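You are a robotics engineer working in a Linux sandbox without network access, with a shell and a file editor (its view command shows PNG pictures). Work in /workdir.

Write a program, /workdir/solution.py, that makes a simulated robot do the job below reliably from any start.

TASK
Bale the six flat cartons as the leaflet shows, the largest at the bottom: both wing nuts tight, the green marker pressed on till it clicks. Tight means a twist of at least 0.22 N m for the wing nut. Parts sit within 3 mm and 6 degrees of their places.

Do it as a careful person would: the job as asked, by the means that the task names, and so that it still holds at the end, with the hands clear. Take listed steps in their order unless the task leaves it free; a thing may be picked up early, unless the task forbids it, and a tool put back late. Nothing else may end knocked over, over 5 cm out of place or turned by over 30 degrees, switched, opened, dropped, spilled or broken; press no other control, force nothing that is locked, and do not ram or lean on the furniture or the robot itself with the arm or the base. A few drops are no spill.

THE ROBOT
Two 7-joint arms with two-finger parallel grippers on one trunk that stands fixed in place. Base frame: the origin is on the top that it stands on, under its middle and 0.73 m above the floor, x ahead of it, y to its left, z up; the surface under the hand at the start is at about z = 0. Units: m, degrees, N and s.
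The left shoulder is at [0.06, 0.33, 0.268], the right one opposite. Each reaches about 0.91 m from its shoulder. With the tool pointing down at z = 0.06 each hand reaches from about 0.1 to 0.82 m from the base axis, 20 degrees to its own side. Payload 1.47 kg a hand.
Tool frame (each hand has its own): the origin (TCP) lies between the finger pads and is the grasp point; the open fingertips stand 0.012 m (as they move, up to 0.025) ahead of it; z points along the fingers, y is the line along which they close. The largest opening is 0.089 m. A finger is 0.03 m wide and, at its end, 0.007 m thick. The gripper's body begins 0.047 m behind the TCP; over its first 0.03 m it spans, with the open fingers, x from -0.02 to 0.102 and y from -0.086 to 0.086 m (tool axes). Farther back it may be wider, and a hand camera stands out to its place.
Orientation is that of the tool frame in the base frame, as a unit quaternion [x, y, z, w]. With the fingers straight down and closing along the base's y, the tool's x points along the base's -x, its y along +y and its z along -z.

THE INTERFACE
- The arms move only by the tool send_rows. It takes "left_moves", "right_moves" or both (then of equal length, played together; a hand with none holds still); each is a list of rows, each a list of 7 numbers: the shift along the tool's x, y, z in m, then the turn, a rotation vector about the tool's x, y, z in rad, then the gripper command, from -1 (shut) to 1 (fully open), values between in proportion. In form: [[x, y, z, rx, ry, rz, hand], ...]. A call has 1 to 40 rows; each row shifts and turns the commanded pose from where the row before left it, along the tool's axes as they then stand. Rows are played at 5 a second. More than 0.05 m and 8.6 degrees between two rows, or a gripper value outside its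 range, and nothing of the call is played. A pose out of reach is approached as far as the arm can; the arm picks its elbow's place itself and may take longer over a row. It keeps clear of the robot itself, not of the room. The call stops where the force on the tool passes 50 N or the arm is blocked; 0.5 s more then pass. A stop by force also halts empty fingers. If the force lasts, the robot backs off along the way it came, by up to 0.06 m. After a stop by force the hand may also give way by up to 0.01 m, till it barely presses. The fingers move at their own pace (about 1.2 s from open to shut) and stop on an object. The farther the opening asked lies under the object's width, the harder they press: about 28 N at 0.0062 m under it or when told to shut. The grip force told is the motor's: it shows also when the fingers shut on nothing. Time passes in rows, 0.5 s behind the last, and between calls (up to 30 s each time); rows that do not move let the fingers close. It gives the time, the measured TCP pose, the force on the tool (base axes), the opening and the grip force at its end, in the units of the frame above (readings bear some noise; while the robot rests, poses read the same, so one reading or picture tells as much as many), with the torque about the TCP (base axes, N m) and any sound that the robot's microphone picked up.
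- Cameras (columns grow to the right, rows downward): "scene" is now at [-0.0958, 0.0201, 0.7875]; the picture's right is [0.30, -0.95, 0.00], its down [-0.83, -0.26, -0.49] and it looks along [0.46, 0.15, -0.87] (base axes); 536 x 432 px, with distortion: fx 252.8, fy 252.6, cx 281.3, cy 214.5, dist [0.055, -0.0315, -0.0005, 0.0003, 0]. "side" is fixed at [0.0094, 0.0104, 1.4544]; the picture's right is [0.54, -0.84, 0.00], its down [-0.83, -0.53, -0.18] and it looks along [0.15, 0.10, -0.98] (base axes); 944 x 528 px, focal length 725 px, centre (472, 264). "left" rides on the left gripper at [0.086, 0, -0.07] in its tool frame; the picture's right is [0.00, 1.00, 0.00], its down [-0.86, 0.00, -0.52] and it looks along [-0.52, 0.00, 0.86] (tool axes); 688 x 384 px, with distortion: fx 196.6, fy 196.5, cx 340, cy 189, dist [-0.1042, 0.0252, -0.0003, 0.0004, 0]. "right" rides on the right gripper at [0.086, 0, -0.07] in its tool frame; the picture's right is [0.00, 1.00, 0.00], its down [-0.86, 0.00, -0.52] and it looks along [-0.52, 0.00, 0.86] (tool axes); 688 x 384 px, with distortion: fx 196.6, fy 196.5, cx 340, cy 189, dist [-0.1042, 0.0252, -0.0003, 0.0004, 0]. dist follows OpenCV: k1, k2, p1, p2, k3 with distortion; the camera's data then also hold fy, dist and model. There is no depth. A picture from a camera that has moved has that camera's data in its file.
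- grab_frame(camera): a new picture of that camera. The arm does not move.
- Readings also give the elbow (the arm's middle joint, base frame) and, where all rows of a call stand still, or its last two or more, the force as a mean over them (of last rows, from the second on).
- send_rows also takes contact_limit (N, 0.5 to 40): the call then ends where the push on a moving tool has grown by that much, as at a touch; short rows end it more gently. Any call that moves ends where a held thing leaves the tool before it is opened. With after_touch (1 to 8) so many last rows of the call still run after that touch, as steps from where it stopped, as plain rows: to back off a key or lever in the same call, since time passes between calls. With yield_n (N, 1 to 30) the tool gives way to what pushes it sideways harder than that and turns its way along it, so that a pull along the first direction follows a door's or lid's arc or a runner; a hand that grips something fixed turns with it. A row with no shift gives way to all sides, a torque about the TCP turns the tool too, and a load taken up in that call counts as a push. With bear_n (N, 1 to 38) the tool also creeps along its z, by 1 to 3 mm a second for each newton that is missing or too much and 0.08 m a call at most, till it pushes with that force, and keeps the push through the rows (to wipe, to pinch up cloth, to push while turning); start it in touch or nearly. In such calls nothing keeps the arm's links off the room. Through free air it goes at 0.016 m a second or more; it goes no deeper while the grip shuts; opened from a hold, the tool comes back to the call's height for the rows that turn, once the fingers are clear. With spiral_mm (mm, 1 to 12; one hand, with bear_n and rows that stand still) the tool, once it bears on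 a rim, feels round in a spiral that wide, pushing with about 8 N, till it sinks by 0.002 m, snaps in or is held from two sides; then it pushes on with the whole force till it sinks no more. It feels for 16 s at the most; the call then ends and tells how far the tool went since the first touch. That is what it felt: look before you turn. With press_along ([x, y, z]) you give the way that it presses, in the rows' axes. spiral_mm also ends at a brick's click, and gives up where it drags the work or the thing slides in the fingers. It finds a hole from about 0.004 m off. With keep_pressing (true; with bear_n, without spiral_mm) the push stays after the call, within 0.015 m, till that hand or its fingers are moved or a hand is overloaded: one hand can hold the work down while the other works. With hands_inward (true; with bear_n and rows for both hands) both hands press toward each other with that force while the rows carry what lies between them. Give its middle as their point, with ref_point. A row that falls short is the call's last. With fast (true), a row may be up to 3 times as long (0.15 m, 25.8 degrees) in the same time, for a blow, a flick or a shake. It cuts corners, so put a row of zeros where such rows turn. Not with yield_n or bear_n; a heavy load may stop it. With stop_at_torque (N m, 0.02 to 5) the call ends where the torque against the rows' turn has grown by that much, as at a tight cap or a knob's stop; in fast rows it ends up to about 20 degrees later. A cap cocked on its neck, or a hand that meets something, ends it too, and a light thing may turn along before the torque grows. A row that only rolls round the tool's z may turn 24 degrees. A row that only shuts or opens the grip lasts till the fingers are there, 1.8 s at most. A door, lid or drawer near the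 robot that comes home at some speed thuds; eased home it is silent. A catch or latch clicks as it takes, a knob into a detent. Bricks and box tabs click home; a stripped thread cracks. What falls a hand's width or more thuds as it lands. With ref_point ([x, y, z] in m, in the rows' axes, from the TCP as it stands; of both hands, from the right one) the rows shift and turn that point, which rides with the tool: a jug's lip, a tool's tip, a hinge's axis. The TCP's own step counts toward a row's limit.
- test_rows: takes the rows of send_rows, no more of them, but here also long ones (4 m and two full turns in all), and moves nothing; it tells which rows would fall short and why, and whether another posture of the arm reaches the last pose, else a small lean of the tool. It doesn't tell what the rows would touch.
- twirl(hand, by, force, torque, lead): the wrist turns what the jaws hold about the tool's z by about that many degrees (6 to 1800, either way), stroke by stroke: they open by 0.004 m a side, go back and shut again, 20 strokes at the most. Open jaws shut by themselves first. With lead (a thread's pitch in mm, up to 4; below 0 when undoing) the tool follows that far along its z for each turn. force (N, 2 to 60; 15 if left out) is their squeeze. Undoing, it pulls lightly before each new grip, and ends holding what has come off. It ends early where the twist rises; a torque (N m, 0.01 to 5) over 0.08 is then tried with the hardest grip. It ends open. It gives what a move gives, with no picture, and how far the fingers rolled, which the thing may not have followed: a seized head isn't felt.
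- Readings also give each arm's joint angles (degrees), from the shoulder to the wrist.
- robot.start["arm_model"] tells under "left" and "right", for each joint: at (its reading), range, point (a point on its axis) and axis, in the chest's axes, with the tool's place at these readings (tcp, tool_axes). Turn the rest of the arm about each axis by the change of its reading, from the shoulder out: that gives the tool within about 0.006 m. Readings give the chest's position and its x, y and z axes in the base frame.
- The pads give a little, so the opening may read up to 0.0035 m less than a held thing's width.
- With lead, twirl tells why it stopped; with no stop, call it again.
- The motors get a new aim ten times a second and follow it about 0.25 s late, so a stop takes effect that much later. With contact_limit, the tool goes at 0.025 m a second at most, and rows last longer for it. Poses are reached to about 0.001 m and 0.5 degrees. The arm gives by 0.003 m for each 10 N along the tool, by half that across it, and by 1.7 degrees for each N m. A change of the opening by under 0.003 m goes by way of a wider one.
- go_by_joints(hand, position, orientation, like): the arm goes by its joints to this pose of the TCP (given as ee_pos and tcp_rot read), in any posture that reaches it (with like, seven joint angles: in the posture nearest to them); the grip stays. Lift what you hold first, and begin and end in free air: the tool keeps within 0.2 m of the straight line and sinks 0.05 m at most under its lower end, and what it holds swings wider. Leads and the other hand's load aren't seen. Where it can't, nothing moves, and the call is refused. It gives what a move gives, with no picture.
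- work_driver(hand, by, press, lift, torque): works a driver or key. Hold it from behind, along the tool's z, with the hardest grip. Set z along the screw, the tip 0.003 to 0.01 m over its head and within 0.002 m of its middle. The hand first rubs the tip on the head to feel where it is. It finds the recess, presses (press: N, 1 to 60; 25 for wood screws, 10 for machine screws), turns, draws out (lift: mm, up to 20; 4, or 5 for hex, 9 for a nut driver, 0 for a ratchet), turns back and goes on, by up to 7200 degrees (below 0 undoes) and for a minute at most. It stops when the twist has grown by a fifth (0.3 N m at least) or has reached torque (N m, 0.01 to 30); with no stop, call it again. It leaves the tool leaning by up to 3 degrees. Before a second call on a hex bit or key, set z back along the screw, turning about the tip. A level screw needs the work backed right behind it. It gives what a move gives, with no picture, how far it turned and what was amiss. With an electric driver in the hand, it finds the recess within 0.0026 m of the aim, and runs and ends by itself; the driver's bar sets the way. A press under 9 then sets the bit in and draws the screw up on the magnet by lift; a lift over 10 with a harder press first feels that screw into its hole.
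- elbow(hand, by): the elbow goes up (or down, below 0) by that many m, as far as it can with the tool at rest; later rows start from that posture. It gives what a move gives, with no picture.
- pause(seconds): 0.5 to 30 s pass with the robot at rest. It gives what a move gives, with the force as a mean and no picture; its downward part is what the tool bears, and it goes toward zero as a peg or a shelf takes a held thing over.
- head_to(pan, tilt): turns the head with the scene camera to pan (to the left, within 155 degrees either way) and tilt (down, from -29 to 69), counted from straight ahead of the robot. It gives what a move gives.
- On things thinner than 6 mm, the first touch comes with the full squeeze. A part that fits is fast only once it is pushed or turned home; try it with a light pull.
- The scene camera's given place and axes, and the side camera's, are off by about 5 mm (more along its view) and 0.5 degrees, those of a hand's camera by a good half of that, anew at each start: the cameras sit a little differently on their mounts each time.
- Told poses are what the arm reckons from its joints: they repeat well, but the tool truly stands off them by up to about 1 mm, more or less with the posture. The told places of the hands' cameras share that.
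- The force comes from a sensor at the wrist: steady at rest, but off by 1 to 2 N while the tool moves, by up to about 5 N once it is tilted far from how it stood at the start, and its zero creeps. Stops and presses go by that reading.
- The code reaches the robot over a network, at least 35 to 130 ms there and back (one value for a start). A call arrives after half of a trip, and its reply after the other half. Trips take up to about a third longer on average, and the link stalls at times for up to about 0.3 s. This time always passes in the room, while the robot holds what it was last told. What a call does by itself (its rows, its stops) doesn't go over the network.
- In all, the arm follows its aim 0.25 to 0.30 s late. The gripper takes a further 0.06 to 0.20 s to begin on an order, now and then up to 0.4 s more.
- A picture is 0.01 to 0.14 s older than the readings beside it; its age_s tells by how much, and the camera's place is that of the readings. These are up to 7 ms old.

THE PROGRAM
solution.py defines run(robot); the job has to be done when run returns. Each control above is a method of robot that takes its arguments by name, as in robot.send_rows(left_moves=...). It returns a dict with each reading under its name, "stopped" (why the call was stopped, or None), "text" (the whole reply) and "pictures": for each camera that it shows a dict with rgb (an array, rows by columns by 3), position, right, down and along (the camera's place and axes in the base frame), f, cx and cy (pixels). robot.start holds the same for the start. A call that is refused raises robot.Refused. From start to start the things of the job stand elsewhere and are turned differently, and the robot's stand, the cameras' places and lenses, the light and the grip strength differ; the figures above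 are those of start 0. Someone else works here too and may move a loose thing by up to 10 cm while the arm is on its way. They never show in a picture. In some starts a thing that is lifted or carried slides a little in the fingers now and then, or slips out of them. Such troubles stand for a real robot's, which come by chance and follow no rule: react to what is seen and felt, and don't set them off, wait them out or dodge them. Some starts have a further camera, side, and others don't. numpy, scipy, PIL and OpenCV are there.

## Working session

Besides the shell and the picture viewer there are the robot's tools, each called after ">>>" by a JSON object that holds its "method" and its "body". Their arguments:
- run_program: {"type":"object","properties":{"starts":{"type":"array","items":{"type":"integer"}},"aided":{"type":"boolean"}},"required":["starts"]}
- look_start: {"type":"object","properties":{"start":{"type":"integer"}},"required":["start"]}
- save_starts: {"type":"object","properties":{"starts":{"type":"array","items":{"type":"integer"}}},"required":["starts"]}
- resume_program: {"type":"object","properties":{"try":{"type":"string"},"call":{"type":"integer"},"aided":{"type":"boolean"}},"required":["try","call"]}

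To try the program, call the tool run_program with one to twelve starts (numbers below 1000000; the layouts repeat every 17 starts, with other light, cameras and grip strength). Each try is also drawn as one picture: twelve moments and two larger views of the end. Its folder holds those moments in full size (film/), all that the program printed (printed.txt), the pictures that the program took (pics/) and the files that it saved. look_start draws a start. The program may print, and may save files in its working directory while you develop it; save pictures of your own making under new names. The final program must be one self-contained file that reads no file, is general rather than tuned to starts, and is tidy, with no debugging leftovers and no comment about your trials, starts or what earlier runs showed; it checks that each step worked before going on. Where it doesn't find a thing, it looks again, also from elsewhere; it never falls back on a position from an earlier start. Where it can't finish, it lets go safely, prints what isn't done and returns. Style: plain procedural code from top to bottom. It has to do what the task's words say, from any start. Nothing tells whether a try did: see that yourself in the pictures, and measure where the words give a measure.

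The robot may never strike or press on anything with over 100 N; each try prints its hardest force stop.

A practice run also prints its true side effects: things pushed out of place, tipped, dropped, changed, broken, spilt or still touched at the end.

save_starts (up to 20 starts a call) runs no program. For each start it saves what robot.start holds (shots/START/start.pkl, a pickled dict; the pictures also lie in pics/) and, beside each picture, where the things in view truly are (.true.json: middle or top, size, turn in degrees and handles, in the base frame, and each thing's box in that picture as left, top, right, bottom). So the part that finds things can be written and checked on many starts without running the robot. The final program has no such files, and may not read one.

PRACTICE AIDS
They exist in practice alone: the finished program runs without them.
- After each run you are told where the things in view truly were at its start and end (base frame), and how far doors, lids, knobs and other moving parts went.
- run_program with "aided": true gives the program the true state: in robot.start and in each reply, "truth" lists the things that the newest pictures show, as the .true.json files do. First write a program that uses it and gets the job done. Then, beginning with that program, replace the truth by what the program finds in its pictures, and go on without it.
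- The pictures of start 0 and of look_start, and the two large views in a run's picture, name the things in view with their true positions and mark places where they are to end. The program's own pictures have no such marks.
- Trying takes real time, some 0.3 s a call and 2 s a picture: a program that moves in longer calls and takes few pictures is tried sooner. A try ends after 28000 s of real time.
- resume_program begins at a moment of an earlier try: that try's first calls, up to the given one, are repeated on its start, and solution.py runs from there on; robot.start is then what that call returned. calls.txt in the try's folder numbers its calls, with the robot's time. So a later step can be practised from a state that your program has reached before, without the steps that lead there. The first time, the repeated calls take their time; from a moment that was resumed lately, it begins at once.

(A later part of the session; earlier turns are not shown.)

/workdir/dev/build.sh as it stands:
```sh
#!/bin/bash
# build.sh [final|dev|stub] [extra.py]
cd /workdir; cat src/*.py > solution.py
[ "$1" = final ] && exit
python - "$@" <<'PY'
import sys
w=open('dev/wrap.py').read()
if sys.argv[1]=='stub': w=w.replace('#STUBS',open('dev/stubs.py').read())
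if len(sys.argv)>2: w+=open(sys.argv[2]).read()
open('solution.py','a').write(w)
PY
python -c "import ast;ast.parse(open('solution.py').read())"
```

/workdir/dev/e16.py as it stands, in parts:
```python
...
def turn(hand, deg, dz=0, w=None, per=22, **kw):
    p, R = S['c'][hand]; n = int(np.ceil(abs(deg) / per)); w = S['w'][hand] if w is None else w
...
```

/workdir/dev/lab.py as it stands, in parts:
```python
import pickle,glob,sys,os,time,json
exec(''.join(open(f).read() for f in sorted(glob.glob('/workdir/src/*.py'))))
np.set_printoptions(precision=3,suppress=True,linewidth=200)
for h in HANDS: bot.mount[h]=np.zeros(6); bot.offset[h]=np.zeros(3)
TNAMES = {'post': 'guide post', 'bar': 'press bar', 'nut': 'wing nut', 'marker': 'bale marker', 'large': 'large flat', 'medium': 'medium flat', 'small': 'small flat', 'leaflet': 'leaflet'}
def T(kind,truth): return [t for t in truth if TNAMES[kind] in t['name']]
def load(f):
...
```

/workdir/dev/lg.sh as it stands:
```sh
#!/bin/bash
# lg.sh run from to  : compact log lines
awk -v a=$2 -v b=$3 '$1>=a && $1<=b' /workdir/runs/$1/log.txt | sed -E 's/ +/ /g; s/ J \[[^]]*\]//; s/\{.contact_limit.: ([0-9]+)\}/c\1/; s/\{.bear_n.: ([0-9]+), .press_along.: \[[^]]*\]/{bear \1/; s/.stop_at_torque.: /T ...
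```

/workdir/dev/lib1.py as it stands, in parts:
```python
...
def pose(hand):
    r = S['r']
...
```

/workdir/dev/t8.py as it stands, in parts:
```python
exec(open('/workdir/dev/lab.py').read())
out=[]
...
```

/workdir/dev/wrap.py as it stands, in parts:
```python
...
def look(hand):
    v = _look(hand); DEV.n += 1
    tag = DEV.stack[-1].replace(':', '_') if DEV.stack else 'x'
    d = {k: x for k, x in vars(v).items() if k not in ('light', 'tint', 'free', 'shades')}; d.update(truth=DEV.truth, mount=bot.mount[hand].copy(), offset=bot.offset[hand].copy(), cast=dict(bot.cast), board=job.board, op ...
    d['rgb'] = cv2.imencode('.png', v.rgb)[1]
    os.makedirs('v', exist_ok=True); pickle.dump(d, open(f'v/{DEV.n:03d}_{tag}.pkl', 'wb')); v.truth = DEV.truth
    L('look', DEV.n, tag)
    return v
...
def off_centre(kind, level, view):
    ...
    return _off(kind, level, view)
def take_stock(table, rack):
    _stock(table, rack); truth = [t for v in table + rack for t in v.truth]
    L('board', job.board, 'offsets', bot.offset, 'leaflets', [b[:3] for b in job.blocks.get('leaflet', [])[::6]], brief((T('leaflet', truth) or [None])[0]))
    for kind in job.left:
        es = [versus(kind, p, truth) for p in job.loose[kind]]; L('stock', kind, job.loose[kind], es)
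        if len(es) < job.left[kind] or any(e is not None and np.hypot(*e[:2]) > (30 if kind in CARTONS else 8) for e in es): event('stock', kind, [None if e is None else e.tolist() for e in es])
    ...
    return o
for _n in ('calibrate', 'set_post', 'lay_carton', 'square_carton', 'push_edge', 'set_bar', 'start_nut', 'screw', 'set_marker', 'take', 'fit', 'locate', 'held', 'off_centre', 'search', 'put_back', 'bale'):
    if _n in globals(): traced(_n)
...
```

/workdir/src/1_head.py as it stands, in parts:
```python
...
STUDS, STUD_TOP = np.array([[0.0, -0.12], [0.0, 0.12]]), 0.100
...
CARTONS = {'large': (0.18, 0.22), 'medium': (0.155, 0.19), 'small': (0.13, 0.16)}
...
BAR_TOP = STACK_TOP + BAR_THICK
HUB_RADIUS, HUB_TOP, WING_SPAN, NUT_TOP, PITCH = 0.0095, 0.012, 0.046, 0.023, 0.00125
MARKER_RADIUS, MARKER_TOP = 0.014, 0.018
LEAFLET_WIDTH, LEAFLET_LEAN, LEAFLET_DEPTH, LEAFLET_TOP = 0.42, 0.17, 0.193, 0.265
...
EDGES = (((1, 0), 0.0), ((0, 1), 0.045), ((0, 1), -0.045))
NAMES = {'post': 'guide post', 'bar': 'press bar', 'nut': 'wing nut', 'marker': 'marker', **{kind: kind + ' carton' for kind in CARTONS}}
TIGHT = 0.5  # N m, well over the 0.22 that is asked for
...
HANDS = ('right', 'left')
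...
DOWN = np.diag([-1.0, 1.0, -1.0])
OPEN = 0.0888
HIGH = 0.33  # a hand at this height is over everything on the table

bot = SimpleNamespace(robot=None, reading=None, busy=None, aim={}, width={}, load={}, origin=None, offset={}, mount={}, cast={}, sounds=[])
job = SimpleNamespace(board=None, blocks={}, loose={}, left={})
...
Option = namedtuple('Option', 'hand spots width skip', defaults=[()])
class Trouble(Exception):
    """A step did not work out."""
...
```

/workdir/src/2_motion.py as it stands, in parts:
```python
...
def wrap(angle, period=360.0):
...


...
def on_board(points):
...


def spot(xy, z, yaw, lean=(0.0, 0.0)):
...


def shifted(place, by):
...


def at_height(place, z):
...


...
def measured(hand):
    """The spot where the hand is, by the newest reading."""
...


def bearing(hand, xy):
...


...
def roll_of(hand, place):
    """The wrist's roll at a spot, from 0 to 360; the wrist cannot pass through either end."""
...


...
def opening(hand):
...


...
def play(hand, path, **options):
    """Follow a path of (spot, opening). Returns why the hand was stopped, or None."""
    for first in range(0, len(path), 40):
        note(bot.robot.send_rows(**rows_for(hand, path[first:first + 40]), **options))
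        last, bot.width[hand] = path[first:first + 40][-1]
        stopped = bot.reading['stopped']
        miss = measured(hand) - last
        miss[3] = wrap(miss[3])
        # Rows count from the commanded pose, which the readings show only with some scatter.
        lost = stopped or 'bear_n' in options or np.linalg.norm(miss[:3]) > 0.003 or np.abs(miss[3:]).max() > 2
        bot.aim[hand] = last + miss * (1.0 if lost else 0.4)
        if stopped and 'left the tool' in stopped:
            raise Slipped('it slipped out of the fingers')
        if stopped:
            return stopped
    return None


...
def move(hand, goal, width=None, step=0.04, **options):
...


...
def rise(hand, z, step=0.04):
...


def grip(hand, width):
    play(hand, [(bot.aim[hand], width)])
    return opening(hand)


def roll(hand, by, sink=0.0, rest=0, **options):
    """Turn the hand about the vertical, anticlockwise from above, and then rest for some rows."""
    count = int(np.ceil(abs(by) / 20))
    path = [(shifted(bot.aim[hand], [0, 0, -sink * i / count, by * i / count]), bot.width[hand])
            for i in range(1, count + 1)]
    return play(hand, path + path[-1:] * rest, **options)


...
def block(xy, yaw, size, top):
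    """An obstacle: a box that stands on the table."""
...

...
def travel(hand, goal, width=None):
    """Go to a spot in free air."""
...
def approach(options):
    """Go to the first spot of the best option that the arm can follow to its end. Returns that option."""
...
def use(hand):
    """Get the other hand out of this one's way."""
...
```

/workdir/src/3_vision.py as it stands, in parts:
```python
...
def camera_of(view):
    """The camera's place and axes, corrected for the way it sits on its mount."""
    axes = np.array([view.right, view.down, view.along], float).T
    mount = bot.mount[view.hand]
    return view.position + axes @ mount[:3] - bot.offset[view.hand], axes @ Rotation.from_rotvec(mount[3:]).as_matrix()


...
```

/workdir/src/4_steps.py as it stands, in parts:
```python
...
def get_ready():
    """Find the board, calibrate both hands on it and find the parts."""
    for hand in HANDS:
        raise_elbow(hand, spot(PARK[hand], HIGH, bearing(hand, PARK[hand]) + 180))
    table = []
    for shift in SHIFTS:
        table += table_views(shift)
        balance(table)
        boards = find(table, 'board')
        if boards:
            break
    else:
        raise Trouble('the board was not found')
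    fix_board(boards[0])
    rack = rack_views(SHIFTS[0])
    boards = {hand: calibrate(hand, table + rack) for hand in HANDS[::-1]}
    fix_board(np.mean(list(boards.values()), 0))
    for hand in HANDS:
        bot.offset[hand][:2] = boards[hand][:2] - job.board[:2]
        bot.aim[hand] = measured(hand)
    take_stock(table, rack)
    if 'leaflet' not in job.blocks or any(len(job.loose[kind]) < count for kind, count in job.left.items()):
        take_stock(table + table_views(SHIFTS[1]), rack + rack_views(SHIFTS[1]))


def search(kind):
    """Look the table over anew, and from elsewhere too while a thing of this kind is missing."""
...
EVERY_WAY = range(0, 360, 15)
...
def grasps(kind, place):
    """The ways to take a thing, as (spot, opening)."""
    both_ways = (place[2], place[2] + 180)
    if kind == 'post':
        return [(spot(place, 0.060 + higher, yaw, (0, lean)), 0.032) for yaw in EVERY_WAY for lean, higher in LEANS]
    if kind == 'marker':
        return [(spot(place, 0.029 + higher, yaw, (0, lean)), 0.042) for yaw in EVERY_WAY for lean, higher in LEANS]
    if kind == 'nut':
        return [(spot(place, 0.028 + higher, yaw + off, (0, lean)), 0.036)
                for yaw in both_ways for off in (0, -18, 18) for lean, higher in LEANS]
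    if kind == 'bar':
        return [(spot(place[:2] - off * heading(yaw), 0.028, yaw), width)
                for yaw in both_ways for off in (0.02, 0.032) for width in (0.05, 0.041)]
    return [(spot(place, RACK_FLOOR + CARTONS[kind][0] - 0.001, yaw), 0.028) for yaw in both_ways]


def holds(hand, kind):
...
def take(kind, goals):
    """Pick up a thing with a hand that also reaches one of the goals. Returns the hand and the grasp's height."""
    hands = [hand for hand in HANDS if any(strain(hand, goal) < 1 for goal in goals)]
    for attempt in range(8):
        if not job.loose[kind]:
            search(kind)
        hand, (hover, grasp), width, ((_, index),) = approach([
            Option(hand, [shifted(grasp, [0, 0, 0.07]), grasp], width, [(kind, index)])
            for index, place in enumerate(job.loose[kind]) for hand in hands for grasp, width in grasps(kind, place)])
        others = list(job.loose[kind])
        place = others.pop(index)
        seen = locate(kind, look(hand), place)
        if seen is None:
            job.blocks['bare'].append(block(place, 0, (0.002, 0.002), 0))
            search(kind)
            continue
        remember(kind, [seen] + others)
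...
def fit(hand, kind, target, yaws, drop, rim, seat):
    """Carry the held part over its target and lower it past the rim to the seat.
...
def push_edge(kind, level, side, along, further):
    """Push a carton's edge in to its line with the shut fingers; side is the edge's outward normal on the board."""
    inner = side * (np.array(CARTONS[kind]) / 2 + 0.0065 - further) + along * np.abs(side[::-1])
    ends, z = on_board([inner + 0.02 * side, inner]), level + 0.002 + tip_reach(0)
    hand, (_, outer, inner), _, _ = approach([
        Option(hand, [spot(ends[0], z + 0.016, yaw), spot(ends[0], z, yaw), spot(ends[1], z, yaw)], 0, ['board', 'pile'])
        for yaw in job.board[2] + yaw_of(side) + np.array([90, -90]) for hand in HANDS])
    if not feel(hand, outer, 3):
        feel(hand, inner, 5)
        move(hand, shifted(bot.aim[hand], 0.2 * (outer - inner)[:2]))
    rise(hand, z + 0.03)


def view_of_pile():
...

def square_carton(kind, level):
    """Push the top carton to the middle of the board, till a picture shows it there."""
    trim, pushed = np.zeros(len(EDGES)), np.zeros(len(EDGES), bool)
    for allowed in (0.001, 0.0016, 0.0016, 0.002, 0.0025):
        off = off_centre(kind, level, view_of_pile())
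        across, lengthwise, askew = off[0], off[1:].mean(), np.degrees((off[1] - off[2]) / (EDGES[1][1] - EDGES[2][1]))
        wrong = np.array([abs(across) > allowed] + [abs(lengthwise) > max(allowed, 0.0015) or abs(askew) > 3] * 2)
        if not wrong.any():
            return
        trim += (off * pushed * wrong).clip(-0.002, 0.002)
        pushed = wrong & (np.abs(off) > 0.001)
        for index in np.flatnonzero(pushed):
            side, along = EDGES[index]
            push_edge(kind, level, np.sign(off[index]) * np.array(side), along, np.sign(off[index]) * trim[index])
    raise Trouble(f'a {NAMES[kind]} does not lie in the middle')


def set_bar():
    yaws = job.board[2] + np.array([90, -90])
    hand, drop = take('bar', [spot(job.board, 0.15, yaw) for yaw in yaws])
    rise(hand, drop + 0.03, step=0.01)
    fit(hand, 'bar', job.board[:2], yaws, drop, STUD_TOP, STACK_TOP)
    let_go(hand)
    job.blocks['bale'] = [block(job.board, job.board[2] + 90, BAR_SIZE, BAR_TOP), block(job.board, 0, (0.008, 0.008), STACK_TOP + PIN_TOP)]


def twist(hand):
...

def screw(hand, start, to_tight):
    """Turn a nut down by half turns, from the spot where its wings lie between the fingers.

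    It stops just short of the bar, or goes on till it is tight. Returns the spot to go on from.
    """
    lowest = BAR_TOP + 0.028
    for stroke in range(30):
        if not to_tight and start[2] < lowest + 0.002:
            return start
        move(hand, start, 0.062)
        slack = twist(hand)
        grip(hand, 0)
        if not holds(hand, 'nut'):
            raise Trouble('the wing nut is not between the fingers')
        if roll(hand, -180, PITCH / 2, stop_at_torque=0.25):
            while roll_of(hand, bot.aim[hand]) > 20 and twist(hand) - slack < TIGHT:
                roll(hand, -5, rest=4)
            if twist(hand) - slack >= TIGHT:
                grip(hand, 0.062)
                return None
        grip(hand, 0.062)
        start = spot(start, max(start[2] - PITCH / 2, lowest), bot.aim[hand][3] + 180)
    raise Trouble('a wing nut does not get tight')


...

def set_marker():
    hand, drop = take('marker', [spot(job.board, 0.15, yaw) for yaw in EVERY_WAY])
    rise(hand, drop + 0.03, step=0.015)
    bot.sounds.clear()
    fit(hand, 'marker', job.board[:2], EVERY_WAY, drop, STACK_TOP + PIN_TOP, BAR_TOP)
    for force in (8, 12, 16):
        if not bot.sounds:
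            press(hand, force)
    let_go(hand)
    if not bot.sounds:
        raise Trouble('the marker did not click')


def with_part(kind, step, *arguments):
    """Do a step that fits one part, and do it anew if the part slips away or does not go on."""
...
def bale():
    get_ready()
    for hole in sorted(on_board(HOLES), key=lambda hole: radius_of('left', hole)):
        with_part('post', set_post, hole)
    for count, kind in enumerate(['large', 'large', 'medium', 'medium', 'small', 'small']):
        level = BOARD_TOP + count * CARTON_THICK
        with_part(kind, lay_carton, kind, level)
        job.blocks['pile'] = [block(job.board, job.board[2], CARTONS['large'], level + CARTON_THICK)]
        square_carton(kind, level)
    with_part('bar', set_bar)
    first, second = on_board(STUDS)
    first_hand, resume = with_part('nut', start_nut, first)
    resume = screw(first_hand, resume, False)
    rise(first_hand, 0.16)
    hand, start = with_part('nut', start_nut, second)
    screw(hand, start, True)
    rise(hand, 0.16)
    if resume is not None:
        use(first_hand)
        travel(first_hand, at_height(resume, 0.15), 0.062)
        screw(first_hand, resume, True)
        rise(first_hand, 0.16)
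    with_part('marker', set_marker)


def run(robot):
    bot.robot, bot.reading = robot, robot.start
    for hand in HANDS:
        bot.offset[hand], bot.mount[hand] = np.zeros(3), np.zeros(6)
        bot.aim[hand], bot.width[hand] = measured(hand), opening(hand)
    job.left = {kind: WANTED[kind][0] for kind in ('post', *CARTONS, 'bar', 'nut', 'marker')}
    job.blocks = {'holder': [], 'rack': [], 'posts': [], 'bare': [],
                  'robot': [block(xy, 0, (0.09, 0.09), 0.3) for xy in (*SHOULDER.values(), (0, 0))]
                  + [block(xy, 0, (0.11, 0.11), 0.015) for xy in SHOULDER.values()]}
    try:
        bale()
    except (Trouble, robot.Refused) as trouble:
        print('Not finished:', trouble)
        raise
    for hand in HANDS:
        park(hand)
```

```bash
cd /workdir && cat > dev/t10.py <<'EOF'
import sys,re,numpy as np
C={'large': (0.18, 0.22), 'medium': (0.155, 0.19), 'small': (0.13, 0.16)}
for run in sys.argv[1:]:
    cur=None; pend=[]
    for l in open(f'/workdir/runs/{run}/log.txt'):
        m=re.search(r'board \[\s*(\S+)\s+(\S+)',l)
        if m and 'offsets' in l:
            B=np.array([.315 if float(m[1])>.29 else .265, round(float(m[2])/.05)*.05]); 
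            if cur is None: print(run,l[l.index('board'):l.index('leaflets')])
        m=re.search(r'> push_edge (\w+) \S+ \[\s*(\S+)\s+(\S+?)\s*\] (\S+) (\S+)',l)
        if m: cur=(m[1],np.array([float(m[2]),float(m[3])]),float(m[4]),float(m[5]))
        m=re.search(r"\. (\w) \d+ \{'contact_limit': 5\} \[(\S+), (\S+), (\S+)\] a \[(\S+),",l)
        if m and cur:
            p=np.array([float(m[2]),float(m[3])])-B; k,side,al,tr=cur
            pend.append(f"{m[1]}{'xy'[int(abs(side[1]))]}{'+' if side.sum()>0 else '-'} yaw{m[5]} z{float(m[4])*1000:.1f} gap {1000*(p@side-np.abs(side)@C[k]/2):.1f}{' STOP' if 'TOUCH' in l else ''}"); cur=None
        m=re.search(r'truth \(\[(\S+), (\S+), (\S+)\], (\S+), \d+\) \[',l)
        if m and 'held' not in l:
            print('   ',' | '.join(pend) or 'LAID','=>',((np.array([float(m[1]),float(m[2])])-B)*1000).round(),m[4],'z',m[3]); pend=[]
EOF
python dev/t10.py 029_start0 029_start1
```

```text
029_start0 board [0.3148 0.1505 0.0732] offsets {'right': array([-0.0007,  0.0013,  0.002 ]), 'left': array([ 0.0007, -0.0013,  0.0001])} 
    LAID => [-3. -1.] -90.0 z 0.024
    rx- yaw-90 z47.8 gap 7.6 | ry- yaw-180 z48.1 gap 4.4 | ry- yaw0 z48.5 gap 4.4 => [-1.  2.] -90.0 z 0.024
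029_start0 board [0.3148 0.1505 0.0732] offsets {'right': array([-0.0007,  0.0013,  0.002 ]), 'left': array([ 0.0007, -0.0013,  0.0001])} 
    LAID => [-4. -1.] -90.0 z 0.031
    rx- yaw-90 z55.2 gap 6.4 => [ 1. -1.] -90.0 z 0.031
    LAID => [-7.  1.] -90.0 z 0.038
    rx- yaw-90 z61.4 gap 8.1 => [-1.  1.] -90.0 z 0.038
    rx- yaw-90 z62.2 gap 5.3 => [2. 1.] -90.0 z 0.038
    LAID => [-15.   1.] -90.0 z 0.044
    rx- yaw-90 z68.9 gap 7.2 => [0. 1.] -90.0 z 0.044
    LAID => [-4.  6.] -90.0 z 0.051
    rx- yaw-90 z75.6 gap 8.5 | ry+ yaw180 z76.6 gap 8.6 | ry+ yaw-180 z75.6 gap 8.0 => [ 0. -0.] -90.0 z 0.051
    LAID => [-4.  7.] -90.0 z 0.058
    rx- yaw-90 z82.2 gap 8.1 | ry+ yaw180 z82.9 gap 7.9 | ry+ yaw-180 z82.8 gap 8.1 => [-2. -0.] -91.0 z 0.058
029_start1 board [ 0.315   0.0992 -0.0947] offsets {'right': array([0.0009, 0.0016, 0.0003]), 'left': array([-0.0009, -0.0016,  0.001 ])} 
    LAID => [-3.  3.] -90.0 z 0.024
    lx- yaw90 z46.9 gap 7.0 | ly+ yaw180 z47.4 gap 3.5 | ry+ yaw0 z46.7 gap 7.1 => [-1. -2.] -91.0 z 0.024
    ry- yaw-180 z46.5 gap 2.7 | ry- yaw0 z46.3 gap 3.2 => [-2.  4.] -90.0 z 0.024
    ry+ yaw180 z47.2 gap 7.2 | ry+ yaw0 z46.5 gap 7.6 => [-2.  1.] -90.0 z 0.024
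    rx- yaw-90 z45.9 gap 5.5 => [1. 1.] -90.0 z 0.024
    LAID => [-4. -2.] -90.0 z 0.031
    lx- yaw90 z54.0 gap 7.9 | ly- yaw-180 z54.1 gap 9.2 | ly- yaw0 z54.0 gap 9.1 => [-2. -2.] -90.0 z 0.031
    ly- yaw180 z54.1 gap 6.8 | ly- yaw0 z54.0 gap 6.6 => [-2.  1.] -90.0 z 0.031
    lx- yaw90 z54.0 gap 8.1 | ly+ yaw-180 z53.7 gap 3.9 | ry+ yaw0 z53.0 gap 7.3 => [-2. -2.] -90.0 z 0.031
    ry- yaw180 z53.3 gap 4.2 | ry- yaw0 z53.3 gap 3.5 => [-3.  3.] -90.0 z 0.031
    LAID => [-7. -2.] -90.0 z 0.038
    lx- yaw90 z61.3 gap 7.0 | ly- yaw180 z60.5 gap 8.2 | ly- yaw0 z61.5 gap 8.3 => [-1. -1.] -90.0 z 0.038
    LAID => [-7. -3.] -90.0 z 0.044
    lx- yaw90 z68.6 gap 7.1 | ly- yaw-180 z67.9 gap 8.1 | ly- yaw0 z67.5 gap 9.2 => [-1. -1.] -90.0 z 0.044
    ly- yaw180 z67.8 gap 7.5 | ly- yaw0 z67.9 gap 6.8 => [0. 1.] -90.0 z 0.044
    LAID => [-8.  2.] -90.0 z 0.051
    lx- yaw90 z75.0 gap 8.2 | ly+ yaw-180 z74.7 gap 3.3 | ry+ yaw-180 z75.3 gap 7.0 => [-2. -2.] -91.0 z 0.051
    ry- yaw-180 z74.4 gap 3.3 | ry- yaw180 z73.9 gap 3.1 => [-3.  4.] -90.0 z 0.051
    rx- yaw-90 z74.8 gap 5.9 | ry+ yaw180 z74.4 gap 7.2 | ry+ yaw-180 z74.3 gap 6.7 => [0. 0.] -90.0 z 0.051
    LAID => [-6.  0.] -90.0 z 0.058
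    lx- yaw90 z81.6 gap 7.3 => [-1.  1.] -90.0 z 0.058
```

```bash
cd /workdir
python - <<'EOF'
import re
def sub(f,a,b):
    s=open(f).read(); assert s.count(a)==1,(f,a,s.count(a)); open(f,'w').write(s.replace(a,b))
H,M,V,S=['/workdir/src/'+n for n in ('1_head.py','2_motion.py','3_vision.py','4_steps.py')]
sub(H,"offset={}, mount={}, cast={}","offset={}, mount={}, skew={}, cast={}")
sub(H,"OPEN = 0.0888\n","OPEN, FINGER_THICK = 0.0888, 0.007\n")
sub(M,"np.linalg.norm(miss[:3]) > 0.003 or np.abs(miss[3:]).max() > 2\n        bot.aim[hand] = last + miss * (1.0 if lost else 0.4)",
      "np.linalg.norm(miss[:3]) > 0.002 or np.abs(miss[3:]).max() > 2\n        bot.aim[hand] = last + miss * (1.0 if lost else 0.5)")
sub(M,'''def grip(hand, width):
    play(hand, [(bot.aim[hand], width)])
    return opening(hand)
''','''def grip(hand, width):
    """Open or shut the fingers. A fixed thing between them pulls the hand aside, but not its commanded pose."""
    aim = bot.aim[hand]
    play(hand, [(aim, width)])
    bot.aim[hand] = aim
''')
sub(M,'''    count = int(np.ceil(abs(by) / 20))
    path = [(shifted(bot.aim[hand], [0, 0, -sink * i / count, by * i / count]), bot.width[hand])
            for i in range(1, count + 1)]
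    return play(hand, path + path[-1:] * rest, **options)
''','''    aim, count = bot.aim[hand], int(np.ceil(abs(by) / 20))
    path = [(shifted(aim, [0, 0, -sink * i / count, by * i / count]), bot.width[hand]) for i in range(1, count + 1)]
    stopped = play(hand, path + path[-1:] * rest, **options)
    bot.aim[hand] = spot(aim, *bot.aim[hand][2:4], aim[4:])
    return stopped
''')
sub(V,"    return view.position + axes @ mount[:3] - bot.offset[view.hand], axes @ Rotation.from_rotvec(mount[3:]).as_matrix()",
      "    origin = view.position + axes @ mount[:3] - bot.offset[view.hand] - bot.skew[view.hand]\n    return origin, axes @ Rotation.from_rotvec(mount[3:]).as_matrix()")
sub(S,'''        bot.offset[hand][:2] = boards[hand][:2] - job.board[:2]
        bot.aim[hand] = measured(hand)
''','''        bot.skew[hand][:2] = boards[hand][:2] - job.board[:2]
''')
sub(S,"bot.offset[hand], bot.mount[hand] = np.zeros(3), np.zeros(6)","bot.offset[hand], bot.skew[hand], bot.mount[hand] = np.zeros(3), np.zeros(3), np.zeros(6)")
sub(S,"RACK_FLOOR + CARTONS[kind][0] - 0.001, yaw), 0.028)","RACK_FLOOR + CARTONS[kind][0] - 0.001, yaw), 0.024)")
sub(S,'''        hand, (hover, grasp), width, ((_, index),) = approach([
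            Option(hand, [shifted(grasp, [0, 0, 0.07]), grasp], width, [(kind, index)])
''','''        hand, (hover, grasp), width, ((_, index), *_) = approach([
            Option(hand, [shifted(grasp, [0, 0, 0.07]), grasp], width, [(kind, index), *neighbours])
''')
sub(S,'''    for attempt in range(8):
        if not job.loose[kind]:''','''    neighbours = [(other, index) for other in CARTONS for index in (0, 1) if kind in CARTONS]
    for attempt in range(8):
        if not job.loose[kind]:''')
sub(S,"np.array(CARTONS[kind]) / 2 + 0.0065 - further)","np.array(CARTONS[kind]) / 2 + FINGER_THICK - further)")
s=open(S).read()
a=s.index("def square_carton"); b=s.index("def set_bar")
s=s[:a]+'''def square_carton(kind, level):
    """Push the top carton to the middle of the board, till a picture shows it there."""
    trim, pushed = np.zeros(len(EDGES)), np.zeros(len(EDGES), bool)
    for allowed in (0.0012, 0.0018, 0.0018, 0.002, 0.0022, 0.0025):
        off = off_centre(kind, level, view_of_pile())
        across, lengthwise = off[0], off[1:].mean()
        askew = abs(np.degrees((off[1] - off[2]) / (EDGES[1][1] - EDGES[2][1]))) > 3
        if np.hypot(across, lengthwise) < allowed and not askew:
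            return
        trim += 0.6 * (np.array([across, lengthwise, lengthwise]) * pushed).clip(-0.003, 0.003)
        pushed = np.array([abs(across) > 0.0008] + [abs(lengthwise) > 0.0008 or askew] * 2)
        signs = np.sign(off if askew else [across, lengthwise, lengthwise])
        for index in np.flatnonzero(pushed):
            side, along = EDGES[index]
            push_edge(kind, level, signs[index] * np.array(side), along, signs[index] * trim[index])
    raise Trouble(f'a {NAMES[kind]} does not lie in the middle')


'''+s[b:]
a=s.index("def screw"); b=s.index("def set_marker")
s=s[:a]+'''def half_turn(nut, **options):
    """Take a nut by its hub and turn it down by up to half a turn. Returns True once it is tight.

    nut.start is the spot, wound back, where its wings lie between the fingers.
    """
    hand = nut.hand
    move(hand, nut.start, SWING)
    if np.linalg.norm(measured(hand)[:2] - nut.start[:2]) > 0.001:
        move(hand, nut.start)
    slack = twist(hand)
    grip(hand, 0)
    if not holds(hand, 'nut'):
        raise Trouble('the wing nut is not between the fingers')
    before, axis = measured(hand), nut.start[:2]
    if roll(hand, -180, PITCH / 2, **options):
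        while roll_of(hand, bot.aim[hand]) > 20 and twist(hand) - slack < TIGHT:
            roll(hand, -5, rest=4)
    else:
        axis = (before[:2] + measured(hand)[:2]) / 2  # the stud has led the hand round its own axis
    tight = twist(hand) - slack >= TIGHT
    grip(hand, SWING)
    yaw = bot.aim[hand][3] + 180 * (roll_of(hand, bot.aim[hand]) < 165)
    nut.start = spot(0.3 * nut.start[:2] + 0.7 * axis, max(nut.start[2] - PITCH / 2, BAR_TOP + NUT_GRASP), yaw)
    return tight


def start_nut(stud):
    """Put a nut on a stud, catch its thread and run it down till it nearly meets the bar."""
    hand, drop = take('nut', [spot(stud, 0.15, yaw) for yaw in EVERY_WAY])
    rise(hand, drop + 0.03, step=0.015)
    fit(hand, 'nut', stud, bearing(hand, stud) + np.array([290, 260, 110, 80]), drop, STUD_TOP, THREAD_START)
    bot.load.clear()
    grip(hand, SWING)
    yaw = bot.aim[hand][3] + 180 * (roll_of(hand, bot.aim[hand]) < 180)
    nut = SimpleNamespace(hand=hand, start=spot(stud, THREAD_START + NUT_GRASP, yaw))
    for _ in range(2):
        half_turn(nut, bear_n=4)
    while nut.start[2] > BAR_TOP + NUT_GRASP + 0.002 and not half_turn(nut, stop_at_torque=TIGHT / 2):
        pass
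    job.blocks['bale'].append(block(stud, 0, (WING_SPAN, WING_SPAN), BAR_TOP + NUT_TOP + 0.004))
    rise(hand, 0.16)
    return nut


def tighten(nut):
    use(nut.hand)
    travel(nut.hand, at_height(nut.start, 0.15), SWING)
    if not any(half_turn(nut, stop_at_torque=TIGHT / 2) for _ in range(20)):
        raise Trouble('a wing nut does not get tight')
    rise(nut.hand, 0.16)


'''+s[b:]
a=s.index("    first, second = on_board(STUDS)"); b=s.index("    with_part('marker'")
s=s[:a]+'''    first, second = [with_part('nut', start_nut, stud) for stud in on_board(STUDS)]
    for nut in (second, first, second):
        tighten(nut)
'''+s[b:]
s=s.replace("spot(place, 0.028 + higher, yaw + off","spot(place, NUT_GRASP + higher, yaw + off")
open(S,'w').write(s)
sub(H,"MARKER_RADIUS, MARKER_TOP","THREAD_START = BAR_TOP + 0.008  # a nut's underside where its thread catches\nNUT_GRASP, SWING = 0.028, 0.062  # the TCP's height over a nut's underside, and the opening that clears its wings\nMARKER_RADIUS, MARKER_TOP")
W='/workdir/dev/wrap.py'
sub(W,"'start_nut', 'screw',","'start_nut', 'tighten',")
sub(W,"offset=bot.offset[hand].copy(),","offset=bot.offset[hand].copy(), skew=bot.skew[hand].copy(),")
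sub(W,"'offsets', bot.offset,","'offsets', {h: bot.offset[h] + bot.skew[h] for h in HANDS},")
sub('/workdir/dev/lab.py',"for h in HANDS: bot.mount[h]=np.zeros(6); bot.offset[h]=np.zeros(3)\nTN","for h in HANDS: bot.mount[h]=np.zeros(6); bot.offset[h]=np.zeros(3); bot.skew[h]=np.zeros(3)\nTN")
EOF
grep -n "= grip\|grip(" src/*.py | head -20; bash dev/build.sh dev
```

```text
src/2_motion.py:145:def grip(hand, width):
src/2_motion.py:274:        grip(hand, width)
src/4_steps.py:167:            grip(hand, 0)
src/4_steps.py:173:        grip(hand, width)
src/4_steps.py:179:    grip(hand, opening(hand) + 0.018)
src/4_steps.py:335:    grip(hand, 0)
src/4_steps.py:345:    grip(hand, SWING)
src/4_steps.py:357:    grip(hand, SWING)
```

```bash
cd /workdir && python - <<'EOF'
f='/workdir/src/4_steps.py'; s=open(f).read()
s=s.replace("if roll(hand, -180, PITCH / 2, **options):","if roll(hand, -min(180, roll_of(hand, nut.start) - 15), PITCH / 2, **options):")
open(f,'w').write(s)
EOF
bash dev/build.sh dev
```

```text
(no output)
```

>>> {"method": "run_program", "body": {"starts": [1,3,4], "aided": true}}

```text
start 1: the program ran to its end; ended at 1186 s after 596 calls; force stops 0; side effects: none; picture: runs/030_start1/film.png
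truly, at the start (base frame, m): guide post middle [0.221, -0.161, 0.043], turned 90.0 degrees; guide post middle [0.269, -0.161, 0.043], turned 90.0 degrees; guide post middle [0.221, -0.209, 0.043], turned 90.0 degrees; guide post middle [0.269, -0.209, 0.043], turned 90.0 degrees; large flat carton middle [0.315, 0.472, 0.098], turned 0.0 degrees; large flat carton middle [0.315, 0.404, 0.098], turned 0.0 degrees; medium flat carton middle [0.315, 0.442, 0.086], turned 0.0 degrees; medium flat carton middle [0.315, 0.34, 0.086], turned 0.0 degrees; small flat carton middle [0.315, 0.374, 0.073], turned 0.0 degrees; small flat carton middle [0.315, 0.306, 0.073], turned 0.0 degrees; press bar middle [0.34, -0.099, 0.014], turned -7.0 degrees; wing nut middle [0.209, -0.278, 0.012], turned 68.0 degrees; wing nut middle [0.296, -0.263, 0.012], turned 113.0 degrees; bale marker middle [0.462, -0.188, 0.009], turned 140.0 degrees; leaflet middle [0.563, 0.194, 0.133], turned -89.0 degrees
truly, at the end (base frame, m): guide post middle [0.416, 0.16, 0.043], turned -104.0 degrees; guide post middle [0.214, 0.16, 0.043], turned 90.0 degrees; guide post middle [0.417, 0.04, 0.043], turned 120.0 degrees; guide post middle [0.214, 0.04, 0.043], turned 31.0 degrees; large flat carton middle [0.314, 0.101, 0.023], turned -90.0 degrees; large flat carton middle [0.314, 0.1, 0.03], turned -90.0 degrees; medium flat carton middle [0.312, 0.101, 0.037], turned -90.0 degrees; medium flat carton middle [0.314, 0.099, 0.044], turned -90.0 degrees; small flat carton middle [0.312, 0.099, 0.051], turned -90.0 degrees; small flat carton middle [0.314, 0.1, 0.058], turned -90.0 degrees; press bar middle [0.315, 0.1, 0.075], turned 90.0 degrees; wing nut middle [0.303, -0.068, 0.012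], turned 33.0 degrees; wing nut middle [0.315, -0.019, 0.091], turned -132.0 degrees; bale marker middle [0.462, -0.188, 0.009], turned 140.0 degrees; green return box left back ear middle [0.22, -0.594, 0.002], turned to 0.0 degrees (shut 90.0, open 0.0); green return box left lid wing middle [0.232, -0.503, 0.002], turned to 0.0 degrees (shut 90.0, open 0.0)
truly, parts that move: green return box left back ear turns from 90 (shut) to 0 (open) degrees: 0 at the start, 0 to 0 on the way, 0 at the end; green return box left lid wing turns from 90 (shut) to 0 (open) degrees: 0 at the start, 0 to 0 on the way, 0 at the end; green return box lid flap turns from 90 (shut) to 0 (open) degrees: -0 at the start, -0 to -0 on the way, -0 at the end; green return box lid turns from 90 (shut) to 0 (open) degrees: -0 at the start, -0 to -0 on the way, -0 at the end
Trying again: it slipped out of the fingers.
Trying again: no hand can get there.
Trying again: no hand can get there.
Trying again: no hand can get there.
Not finished: the wing nut could not be fitted
EXC Trouble('the wing nut could not be fitted') 596
calls 596 cpu 93 events [(495, 'not at place', 'nut', [0.208, -0.279], ([0.188, -0.337, 0.012], 71.0, 0)), (523, 'start_nut:/fit:leftnut', ' the held thing left the tool;', 'heard: thud')]

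start 3: the program ran to its end; ended at 507 s after 321 calls; force stops 0; side effects: none; picture: runs/030_start3/film.png
truly, at the start (base frame, m): guide post middle [0.171, -0.111, 0.043], turned 90.0 degrees; guide post middle [0.219, -0.111, 0.043], turned 90.0 degrees; guide post middle [0.171, -0.159, 0.043], turned 90.0 degrees; guide post middle [0.219, -0.159, 0.043], turned 90.0 degrees; large flat carton middle [0.265, 0.522, 0.098], turned 0.0 degrees; large flat carton middle [0.265, 0.454, 0.098], turned 0.0 degrees; medium flat carton middle [0.265, 0.492, 0.086], turned 0.0 degrees; medium flat carton middle [0.265, 0.39, 0.086], turned 0.0 degrees; small flat carton middle [0.265, 0.424, 0.073], turned 0.0 degrees; small flat carton middle [0.265, 0.356, 0.073], turned 0.0 degrees; press bar middle [0.257, -0.034, 0.014], turned -3.0 degrees; wing nut middle [0.334, -0.148, 0.012], turned -24.0 degrees; wing nut middle [0.343, -0.248, 0.012], turned 144.0 degrees; bale marker middle [0.396, -0.181, 0.009], turned 137.0 degrees; leaflet middle [0.554, 0.109, 0.133], turned -94.0 degrees
truly, at the end (base frame, m): guide post middle [0.171, -0.111, 0.043], turned 90.0 degrees; guide post middle [0.219, -0.111, 0.043], turned 95.0 degrees; guide post middle [0.171, -0.159, 0.043], turned 90.0 degrees; guide post middle [0.219, -0.159, 0.043], turned 90.0 degrees; large flat carton middle [0.265, 0.522, 0.098], turned 0.0 degrees; large flat carton middle [0.265, 0.454, 0.098], turned 0.0 degrees; medium flat carton middle [0.265, 0.492, 0.086], turned 0.0 degrees; medium flat carton middle [0.265, 0.39, 0.086], turned 0.0 degrees; small flat carton middle [0.265, 0.424, 0.073], turned 0.0 degrees; small flat carton middle [0.265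, 0.356, 0.073], turned 0.0 degrees; press bar middle [0.257, -0.034, 0.014], turned -3.0 degrees; wing nut middle [0.334, -0.148, 0.012], turned -24.0 degrees; wing nut middle [0.343, -0.248, 0.012], turned 144.0 degrees; bale marker middle [0.396, -0.181, 0.009], turned 137.0 degrees; green return box back wall middle [0.28, -0.541, 0.002], turned to -0.0 degrees (shut 90.0, open 0.0); green return box left back ear middle [0.169, -0.544, 0.002], turned to 0.0 degrees (shut 90.0, open 0.0)
truly, parts that move: green return box back wall turns from 90 (shut) to 0 (open) degrees: -0 at the start, -0 to -0 on the way, -0 at the end; green return box lid flap turns from 90 (shut) to 0 (open) degrees: -0 at the start, -0 to -0 on the way, -0 at the end; green return box right lid wing turns from 90 (shut) to 0 (open) degrees: 0 at the start, 0 to 0 on the way, 0 at the end; green return box left lid wing turns from 90 (shut) to 0 (open) degrees: 0 at the start, 0 to 0 on the way, 0 at the end; green return box left back ear turns from 90 (shut) to 0 (open) degrees: 0 at the start, 0 to 0 on the way, 0 at the end
Trying again: no hand can get there.
Trying again: no hand can get there.
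Trying again: no hand can get there.
Trying again: no hand can get there.
Not finished: the guide post could not be fitted
EXC Trouble('the guide post could not be fitted') 321
calls 321 cpu 143 events [(70, 'stock', 'medium', [[-0.3, -2.8, 0.4], [32.5, -0.6, 0.0]]), (133, 'stock', 'medium', [[-0.0, -2.6, 0.3], [30.5, -0.3, -0.3]]), (258, 'stock', 'medium', [[0.2, -2.3, 0.2], [30.0, -0.6, -0.3]]), (321, 'stock', 'medium', [[0.2, -2.8, 0.5], [30.0, -0.3, -0.3]])]

start 4: the program ran to its end; ended at 1232 s after 618 calls; force stops 0; side effects: none; picture: runs/030_start4/film.png
truly, at the start (base frame, m): guide post middle [0.221, -0.111, 0.043], turned 90.0 degrees; guide post middle [0.269, -0.111, 0.043], turned 90.0 degrees; guide post middle [0.221, -0.159, 0.043], turned 90.0 degrees; guide post middle [0.269, -0.159, 0.043], turned 90.0 degrees; large flat carton middle [0.315, 0.522, 0.098], turned 0.0 degrees; large flat carton middle [0.315, 0.454, 0.098], turned 0.0 degrees; medium flat carton middle [0.315, 0.492, 0.086], turned 0.0 degrees; medium flat carton middle [0.315, 0.39, 0.086], turned 0.0 degrees; small flat carton middle [0.315, 0.424, 0.073], turned 0.0 degrees; small flat carton middle [0.315, 0.356, 0.073], turned 0.0 degrees; press bar middle [0.363, -0.028, 0.014], turned -5.0 degrees; wing nut middle [0.159, -0.205, 0.012], turned -10.0 degrees; wing nut middle [0.379, -0.1, 0.012], turned 84.0 degrees; bale marker middle [0.499, -0.106, 0.009], turned 80.0 degrees; leaflet middle [0.614, 0.15, 0.133], turned -90.0 degrees
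truly, at the end (base frame, m): guide post middle [0.214, 0.09, 0.043], turned 101.0 degrees; guide post middle [0.214, 0.21, 0.043], turned 92.0 degrees; guide post middle [0.416, 0.09, 0.043], turned 44.0 degrees; guide post middle [0.417, 0.21, 0.043], turned -119.0 degrees; large flat carton middle [0.314, 0.15, 0.024], turned -90.0 degrees; large flat carton middle [0.314, 0.15, 0.03], turned -90.0 degrees; medium flat carton middle [0.313, 0.15, 0.037], turned -90.0 degrees; medium flat carton middle [0.314, 0.15, 0.044], turned -90.0 degrees; small flat carton middle [0.313, 0.15, 0.051], turned -90.0 degrees; small flat carton middle [0.314, 0.15, 0.058], turned -90.0 degrees; press bar middle [0.315, 0.15, 0.076], turned 90.0 degrees; wing nut middle [0.315, 0.269, 0.089], turned 122.0 degrees; wing nut middle [0.315, 0.031, 0.089], turned 7.0 degrees; bale marker middle [0.315, 0.15, 0.087], turned -130.0 degrees; green return box left back ear middle [0.22, -0.544, 0.002], turned to 0.0 degrees (shut 90.0, open 0.0); green return box left side middle [0.22, -0.632, 0.002], turned to -0.0 degrees (shut 90.0, open 0.0)
truly, parts that move: green return box left back ear turns from 90 (shut) to 0 (open) degrees: 0 at the start, 0 to 0 on the way, 0 at the end; green return box left side turns from 90 (shut) to 0 (open) degrees: -0 at the start, -0 to -0 on the way, -0 at the end; green return box lid flap turns from 90 (shut) to 0 (open) degrees: -0 at the start, -0 to -0 on the way, -0 at the end; green return box lid turns from 90 (shut) to 0 (open) degrees: -0 at the start, -0 to -0 on the way, -0 at the end; green return box left lid wing turns from 90 (shut) to 0 (open) degrees: 0 at the start, 0 to 0 on the way, 0 at the end; green return box back wall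 turns from 90 (shut) to 0 (open) degrees: -0 at the start, -0 to -0 on the way, -0 at the end
calls 618 cpu 53 events [(241, 'locate err', 'medium', [-13.8, -1.1, 0.7]), (615, 'set_marker:/fit:leftmarker', ' it sank and bears again, or i', 'heard: snap')]
```

```bash
cd /workdir; python dev/t10.py 030_start1 030_start4; dev/lg.sh 030_start1 490 530 200 | grep -v "look "
```

```text
030_start1 board [ 0.3151  0.0992 -0.088 ] offsets {'right': array([0.0008, 0.0015, 0.0001]), 'left': array([-0.0008, -0.0015,  0.0008])} 
    LAID => [-3.  1.] -90.0 z 0.024
    lx- yaw90 z46.9 gap 7.0 => [-1.  1.] -90.0 z 0.024
    LAID => [-4.  2.] -90.0 z 0.031
    lx- yaw90 z54.3 gap 7.4 | ly+ yaw180 z54.5 gap 5.9 | ry+ yaw0 z53.0 gap 6.5 => [-1.  0.] -90.0 z 0.031
    LAID => [-6.  2.] -90.0 z 0.038
    lx- yaw90 z60.6 gap 7.0 | ly+ yaw-180 z60.6 gap 5.7 | ry+ yaw0 z60.6 gap 6.6 => [-1.  0.] -90.0 z 0.038
    LAID => [-5.  2.] -90.0 z 0.044
    lx- yaw90 z68.2 gap 6.4 | ly+ yaw180 z67.2 gap 6.1 | ry+ yaw0 z66.9 gap 5.7 => [-1. -1.] -90.0 z 0.044
    LAID => [-11.   5.] -90.0 z 0.051
    lx- yaw90 z74.8 gap 6.8 | ly+ yaw180 z75.0 gap 6.0 | ry+ yaw-180 z75.2 gap 6.9 => [-1. -1.] -90.0 z 0.051
    LAID => [-5.  3.] -90.0 z 0.058
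    lx- yaw90 z82.1 gap 7.4 | ly+ yaw180 z81.4 gap 5.8 | ry+ yaw180 z80.8 gap 6.2 => [-1. -1.] -90.0 z 0.058
030_start1 board [ 0.3151  0.0992 -0.088 ] offsets {'right': array([0.0008, 0.0015, 0.0001]), 'left': array([-0.0008, -0.0015,  0.0008])} 
030_start1 board [ 0.3151  0.0992 -0.088 ] offsets {'right': array([0.0008, 0.0015, 0.0001]), 'left': array([-0.0008, -0.0015,  0.0008])} 
030_start1 board [ 0.3151  0.0992 -0.088 ] offsets {'right': array([0.0008, 0.0015, 0.0001]), 'left': array([-0.0008, -0.0015,  0.0008])} 
030_start1 board [ 0.3151  0.0992 -0.088 ] offsets {'right': array([0.0008, 0.0015, 0.0001]), 'left': array([-0.0008, -0.0015,  0.0008])} 
030_start1 board [ 0.3151  0.0992 -0.088 ] offsets {'right': array([0.0008, 0.0015, 0.0001]), 'left': array([-0.0008, -0.0015,  0.0008])} 
030_start4 board [0.3145 0.1499 0.0579] offsets {'right': array([-0.0007,  0.0011,  0.0002]), 'left': array([ 0.0007, -0.0011,  0.0001])} 
    LAID => [-3. -1.] -90.0 z 0.024
    rx- yaw-90 z47.0 gap 7.5 | ry- yaw180 z46.2 gap 7.4 | ry- yaw0 z47.4 gap 6.9 => [-1. -0.] -90.0 z 0.024
    LAID => [-3. -0.] -90.0 z 0.031
    rx- yaw-90 z53.5 gap 7.5 => [-1. -0.] -90.0 z 0.031
    LAID => [-6. -1.] -90.0 z 0.038
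    rx- yaw-90 z60.0 gap 7.7 | ry- yaw-180 z60.4 gap 6.5 | ry- yaw0 z59.9 gap 6.8 => [-1. -0.] -90.0 z 0.038
    LAID => [-5. -0.] -90.0 z 0.044
    rx- yaw-90 z67.5 gap 7.2 => [-1.  1.] -90.0 z 0.044
    LAID => [-7.  3.] -90.0 z 0.051
    rx- yaw-90 z73.8 gap 6.7 | ry+ yaw180 z74.2 gap 7.2 | ry+ yaw180 z74.2 gap 6.7 => [-1. -0.] -90.0 z 0.051
    LAID => [-5.  3.] -90.0 z 0.058
    rx- yaw-90 z80.2 gap 7.1 | ry+ yaw180 z81.1 gap 7.3 | ry+ yaw180 z81.2 gap 7.1 => [-1. -0.] -90.0 z 0.058
 490 956.5 . l 2 [0.3147, -0.0194, 0.1606] a [26, 0, 0] w 0.0624 F [0.0, -0.2, 0.1] Mz 0.0 
 490 957.5 < start_nut namespace(hand='left', start=array([ 0.3154, -0.0196, 0.1071, 206.3831, 0. , 0. ]))
 490 957.5 > start_nut [0.3153 0.2192]
 490 957.5 > take nut
 491 957.5 . l 1 [0.3148, -0.0196, 0.1606] a [26, 0, 0] w 0.0365 F [0.1, 0.0, 0.1] Mz -0.01 
 493 959.0 . l 11 [0.2083, -0.2794, 0.0979] a [86, 0, 0] w 0.0365 F [-0.2, -0.3, 0.4] Mz -0.01 
 493 962.0 chose left [ 0.2085 -0.2792 0.028 86. 0. 0. ] 0.036 room 0.0311 strain 0.86
 495 963.1 > locate nut [ 0.2085 -0.2792 68. ]
 495 963.1 truth ([0.188, -0.337, 0.012], 71.0, 0) score 0.03 err None
 495 963.1 EVENT not at place nut [0.208, -0.279] ([0.188, -0.337, 0.012], 71.0, 0)
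 495 963.1 > search nut
 496 963.1 . l 31 [0.2395, 0.5703, 0.3304] a [-144, 0, 0] w 0.0365 F [-0.2, -0.2, 0.2] Mz 0.0 
 497 970.7 . r 18 [0.3491, -0.2696, 0.3306] a [-90, 0, 0] w 0.0883 F [0.5, -0.4, -2.1] Mz 0.0 
 500 976.9 . r 8 [0.3496, -0.0696, 0.3299] a [-90, 0, 0] w 0.0883 F [0.4, -0.3, -1.4] Mz -0.01 
 503 980.6 . r 8 [0.3501, 0.1304, 0.3293] a [-90, 0, 0] w 0.0883 F [0.2, -0.1, -1.5] Mz 0.0 
 506 984.1 . r 23 [0.2402, -0.5706, 0.3305] a [159, 0, 0] w 0.0883 F [0.4, -0.3, -1.7] Mz 0.0 
 507 989.5 . l 20 [0.3499, 0.2188, 0.3292] a [90, 0, 0] w 0.0883 F [-0.1, -0.3, 0.1] Mz -0.01 
 510 996.1 . l 8 [0.3493, 0.4416, 0.3307] a [90, 0, 0] w 0.0883 F [0.2, -0.1, 0.1] Mz -0.01 
 512 999.6 board [ 0.3151 0.0992 -0.088 ] offsets {'right': array([0.0008, 0.0015, 0.0001]), 'left': array([-0.0008, -0.0015, 0.0008])} leaflets [array([ 0.6158, -0.6861, -0.4 ]), array([0.5636, 0.193
 512 999.6 stock post [] []
 512 999.6 stock large [] []
 512 999.6 stock medium [] []
 512 999.6 stock small [] []
 512 999.6 stock bar [] []
 512 999.6 stock nut [array([ 0.1883, -0.3392, 71. ])] [array([ 0.3, -2.2, 0. ])]
 512 999.6 stock marker [array([ 0.4623, -0.1892, 0. ])] [array([ 0.3, -1.2, 0. ])]
 513 999.6 . l 1 [0.3494, 0.4412, 0.3306] a [90, 0, 0] w 0.0355 F [0.1, -0.2, 0.1] Mz 0.0 
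 515 1009.9 . l 24 [0.1865, -0.3389, 0.102] a [53, 0, 20] w 0.0355 F [0.2, -0.2, 0.4] Mz -0.02 
 515 1015.5 chose left [ 0.1883 -0.3392 0.031 53. 0. 20. ] 0.036 room 0.0251 strain 0.72
 517 1016.6 > locate nut [ 0.1883 -0.3392 71. ]
 517 1016.6 truth ([0.188, -0.337, 0.012], 71.0, 0) score 0.77 err [ 0.3 0.8 -1. ]
 517 1016.6 < locate [ 0.1883 -0.3362 70. ]
 518 1016.6 . l 1 [0.188, -0.3357, 0.0766] a [52, 0, 20] w 0.0355 F [0.1, -0.1, 0.0] Mz -0.02 
 519 1018.3 . l 12 c5 [0.1879, -0.3352, 0.0322] a [52, 0, 20] w 0.0355 F [0.1, -0.4, 0.1] Mz -0.01 
 520 1021.4 . l 1 [0.188, -0.3353, 0.0324] a [52, 0, 20] w 0.0179 F [0.1, -0.4, 0.1] Mz -0.01 
 520 1022.8 < take ('left', np.float64(0.03137513242729122))
 521 1022.8 . l 3 [0.1878, -0.3351, 0.0621] a [52, 0, 20] w 0.0179 F [0.0, -0.1, -0.1] Mz 0.0 
 521 1024.1 > fit left nut [0.3153 0.2192] [266.5348 236.5348 86.5348 56.5348] 0.03137513242729122 0.1 0.0854
 523 1024.1 . l 34 [0.2561, -0.054, 0.1407] a [-134, 0, 20] w 0.0 F [3.0, 1.3, 1.0] Mz 0.03 row 27 (left hand): the held thing left the tool; the commanded ['heard: thud']
 523 1030.2 ! fit Slipped('it slipped out of the fingers')
 523 1030.2 ! start_nut Slipped('it slipped out of the fingers')
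 524 1030.2 . l 1 [0.2529, -0.0565, 0.1603] a [-135, 0, 20] w 0.0 F [0.1, -0.4, 0.0] Mz 0.01 
 524 1031.1 > search nut
 525 1031.1 . l 19 [0.2383, 0.5697, 0.3327] a [-67, 0, 0] w 0.0 F [0.1, -0.4, 0.0] Mz 0.0 
 526 1035.7 . l 0 elbow [0.2388, 0.5691, 0.3323] a [-67, 0, 0] w 0.0 F [0.1, -0.3, -0.1] Mz 0.0 
 527 1037.0 . r 18 [0.3516, -0.2702, 0.3301] a [-90, 0, 0] w 0.0883 F [0.1, 0.0, -1.4] Mz -0.01 
 530 1042.4 . r 8 [0.3513, -0.0707, 0.3305] a [-90, 0, 0] w 0.0883 F [0.3, 0.0, -1.3] Mz 0.0 
```

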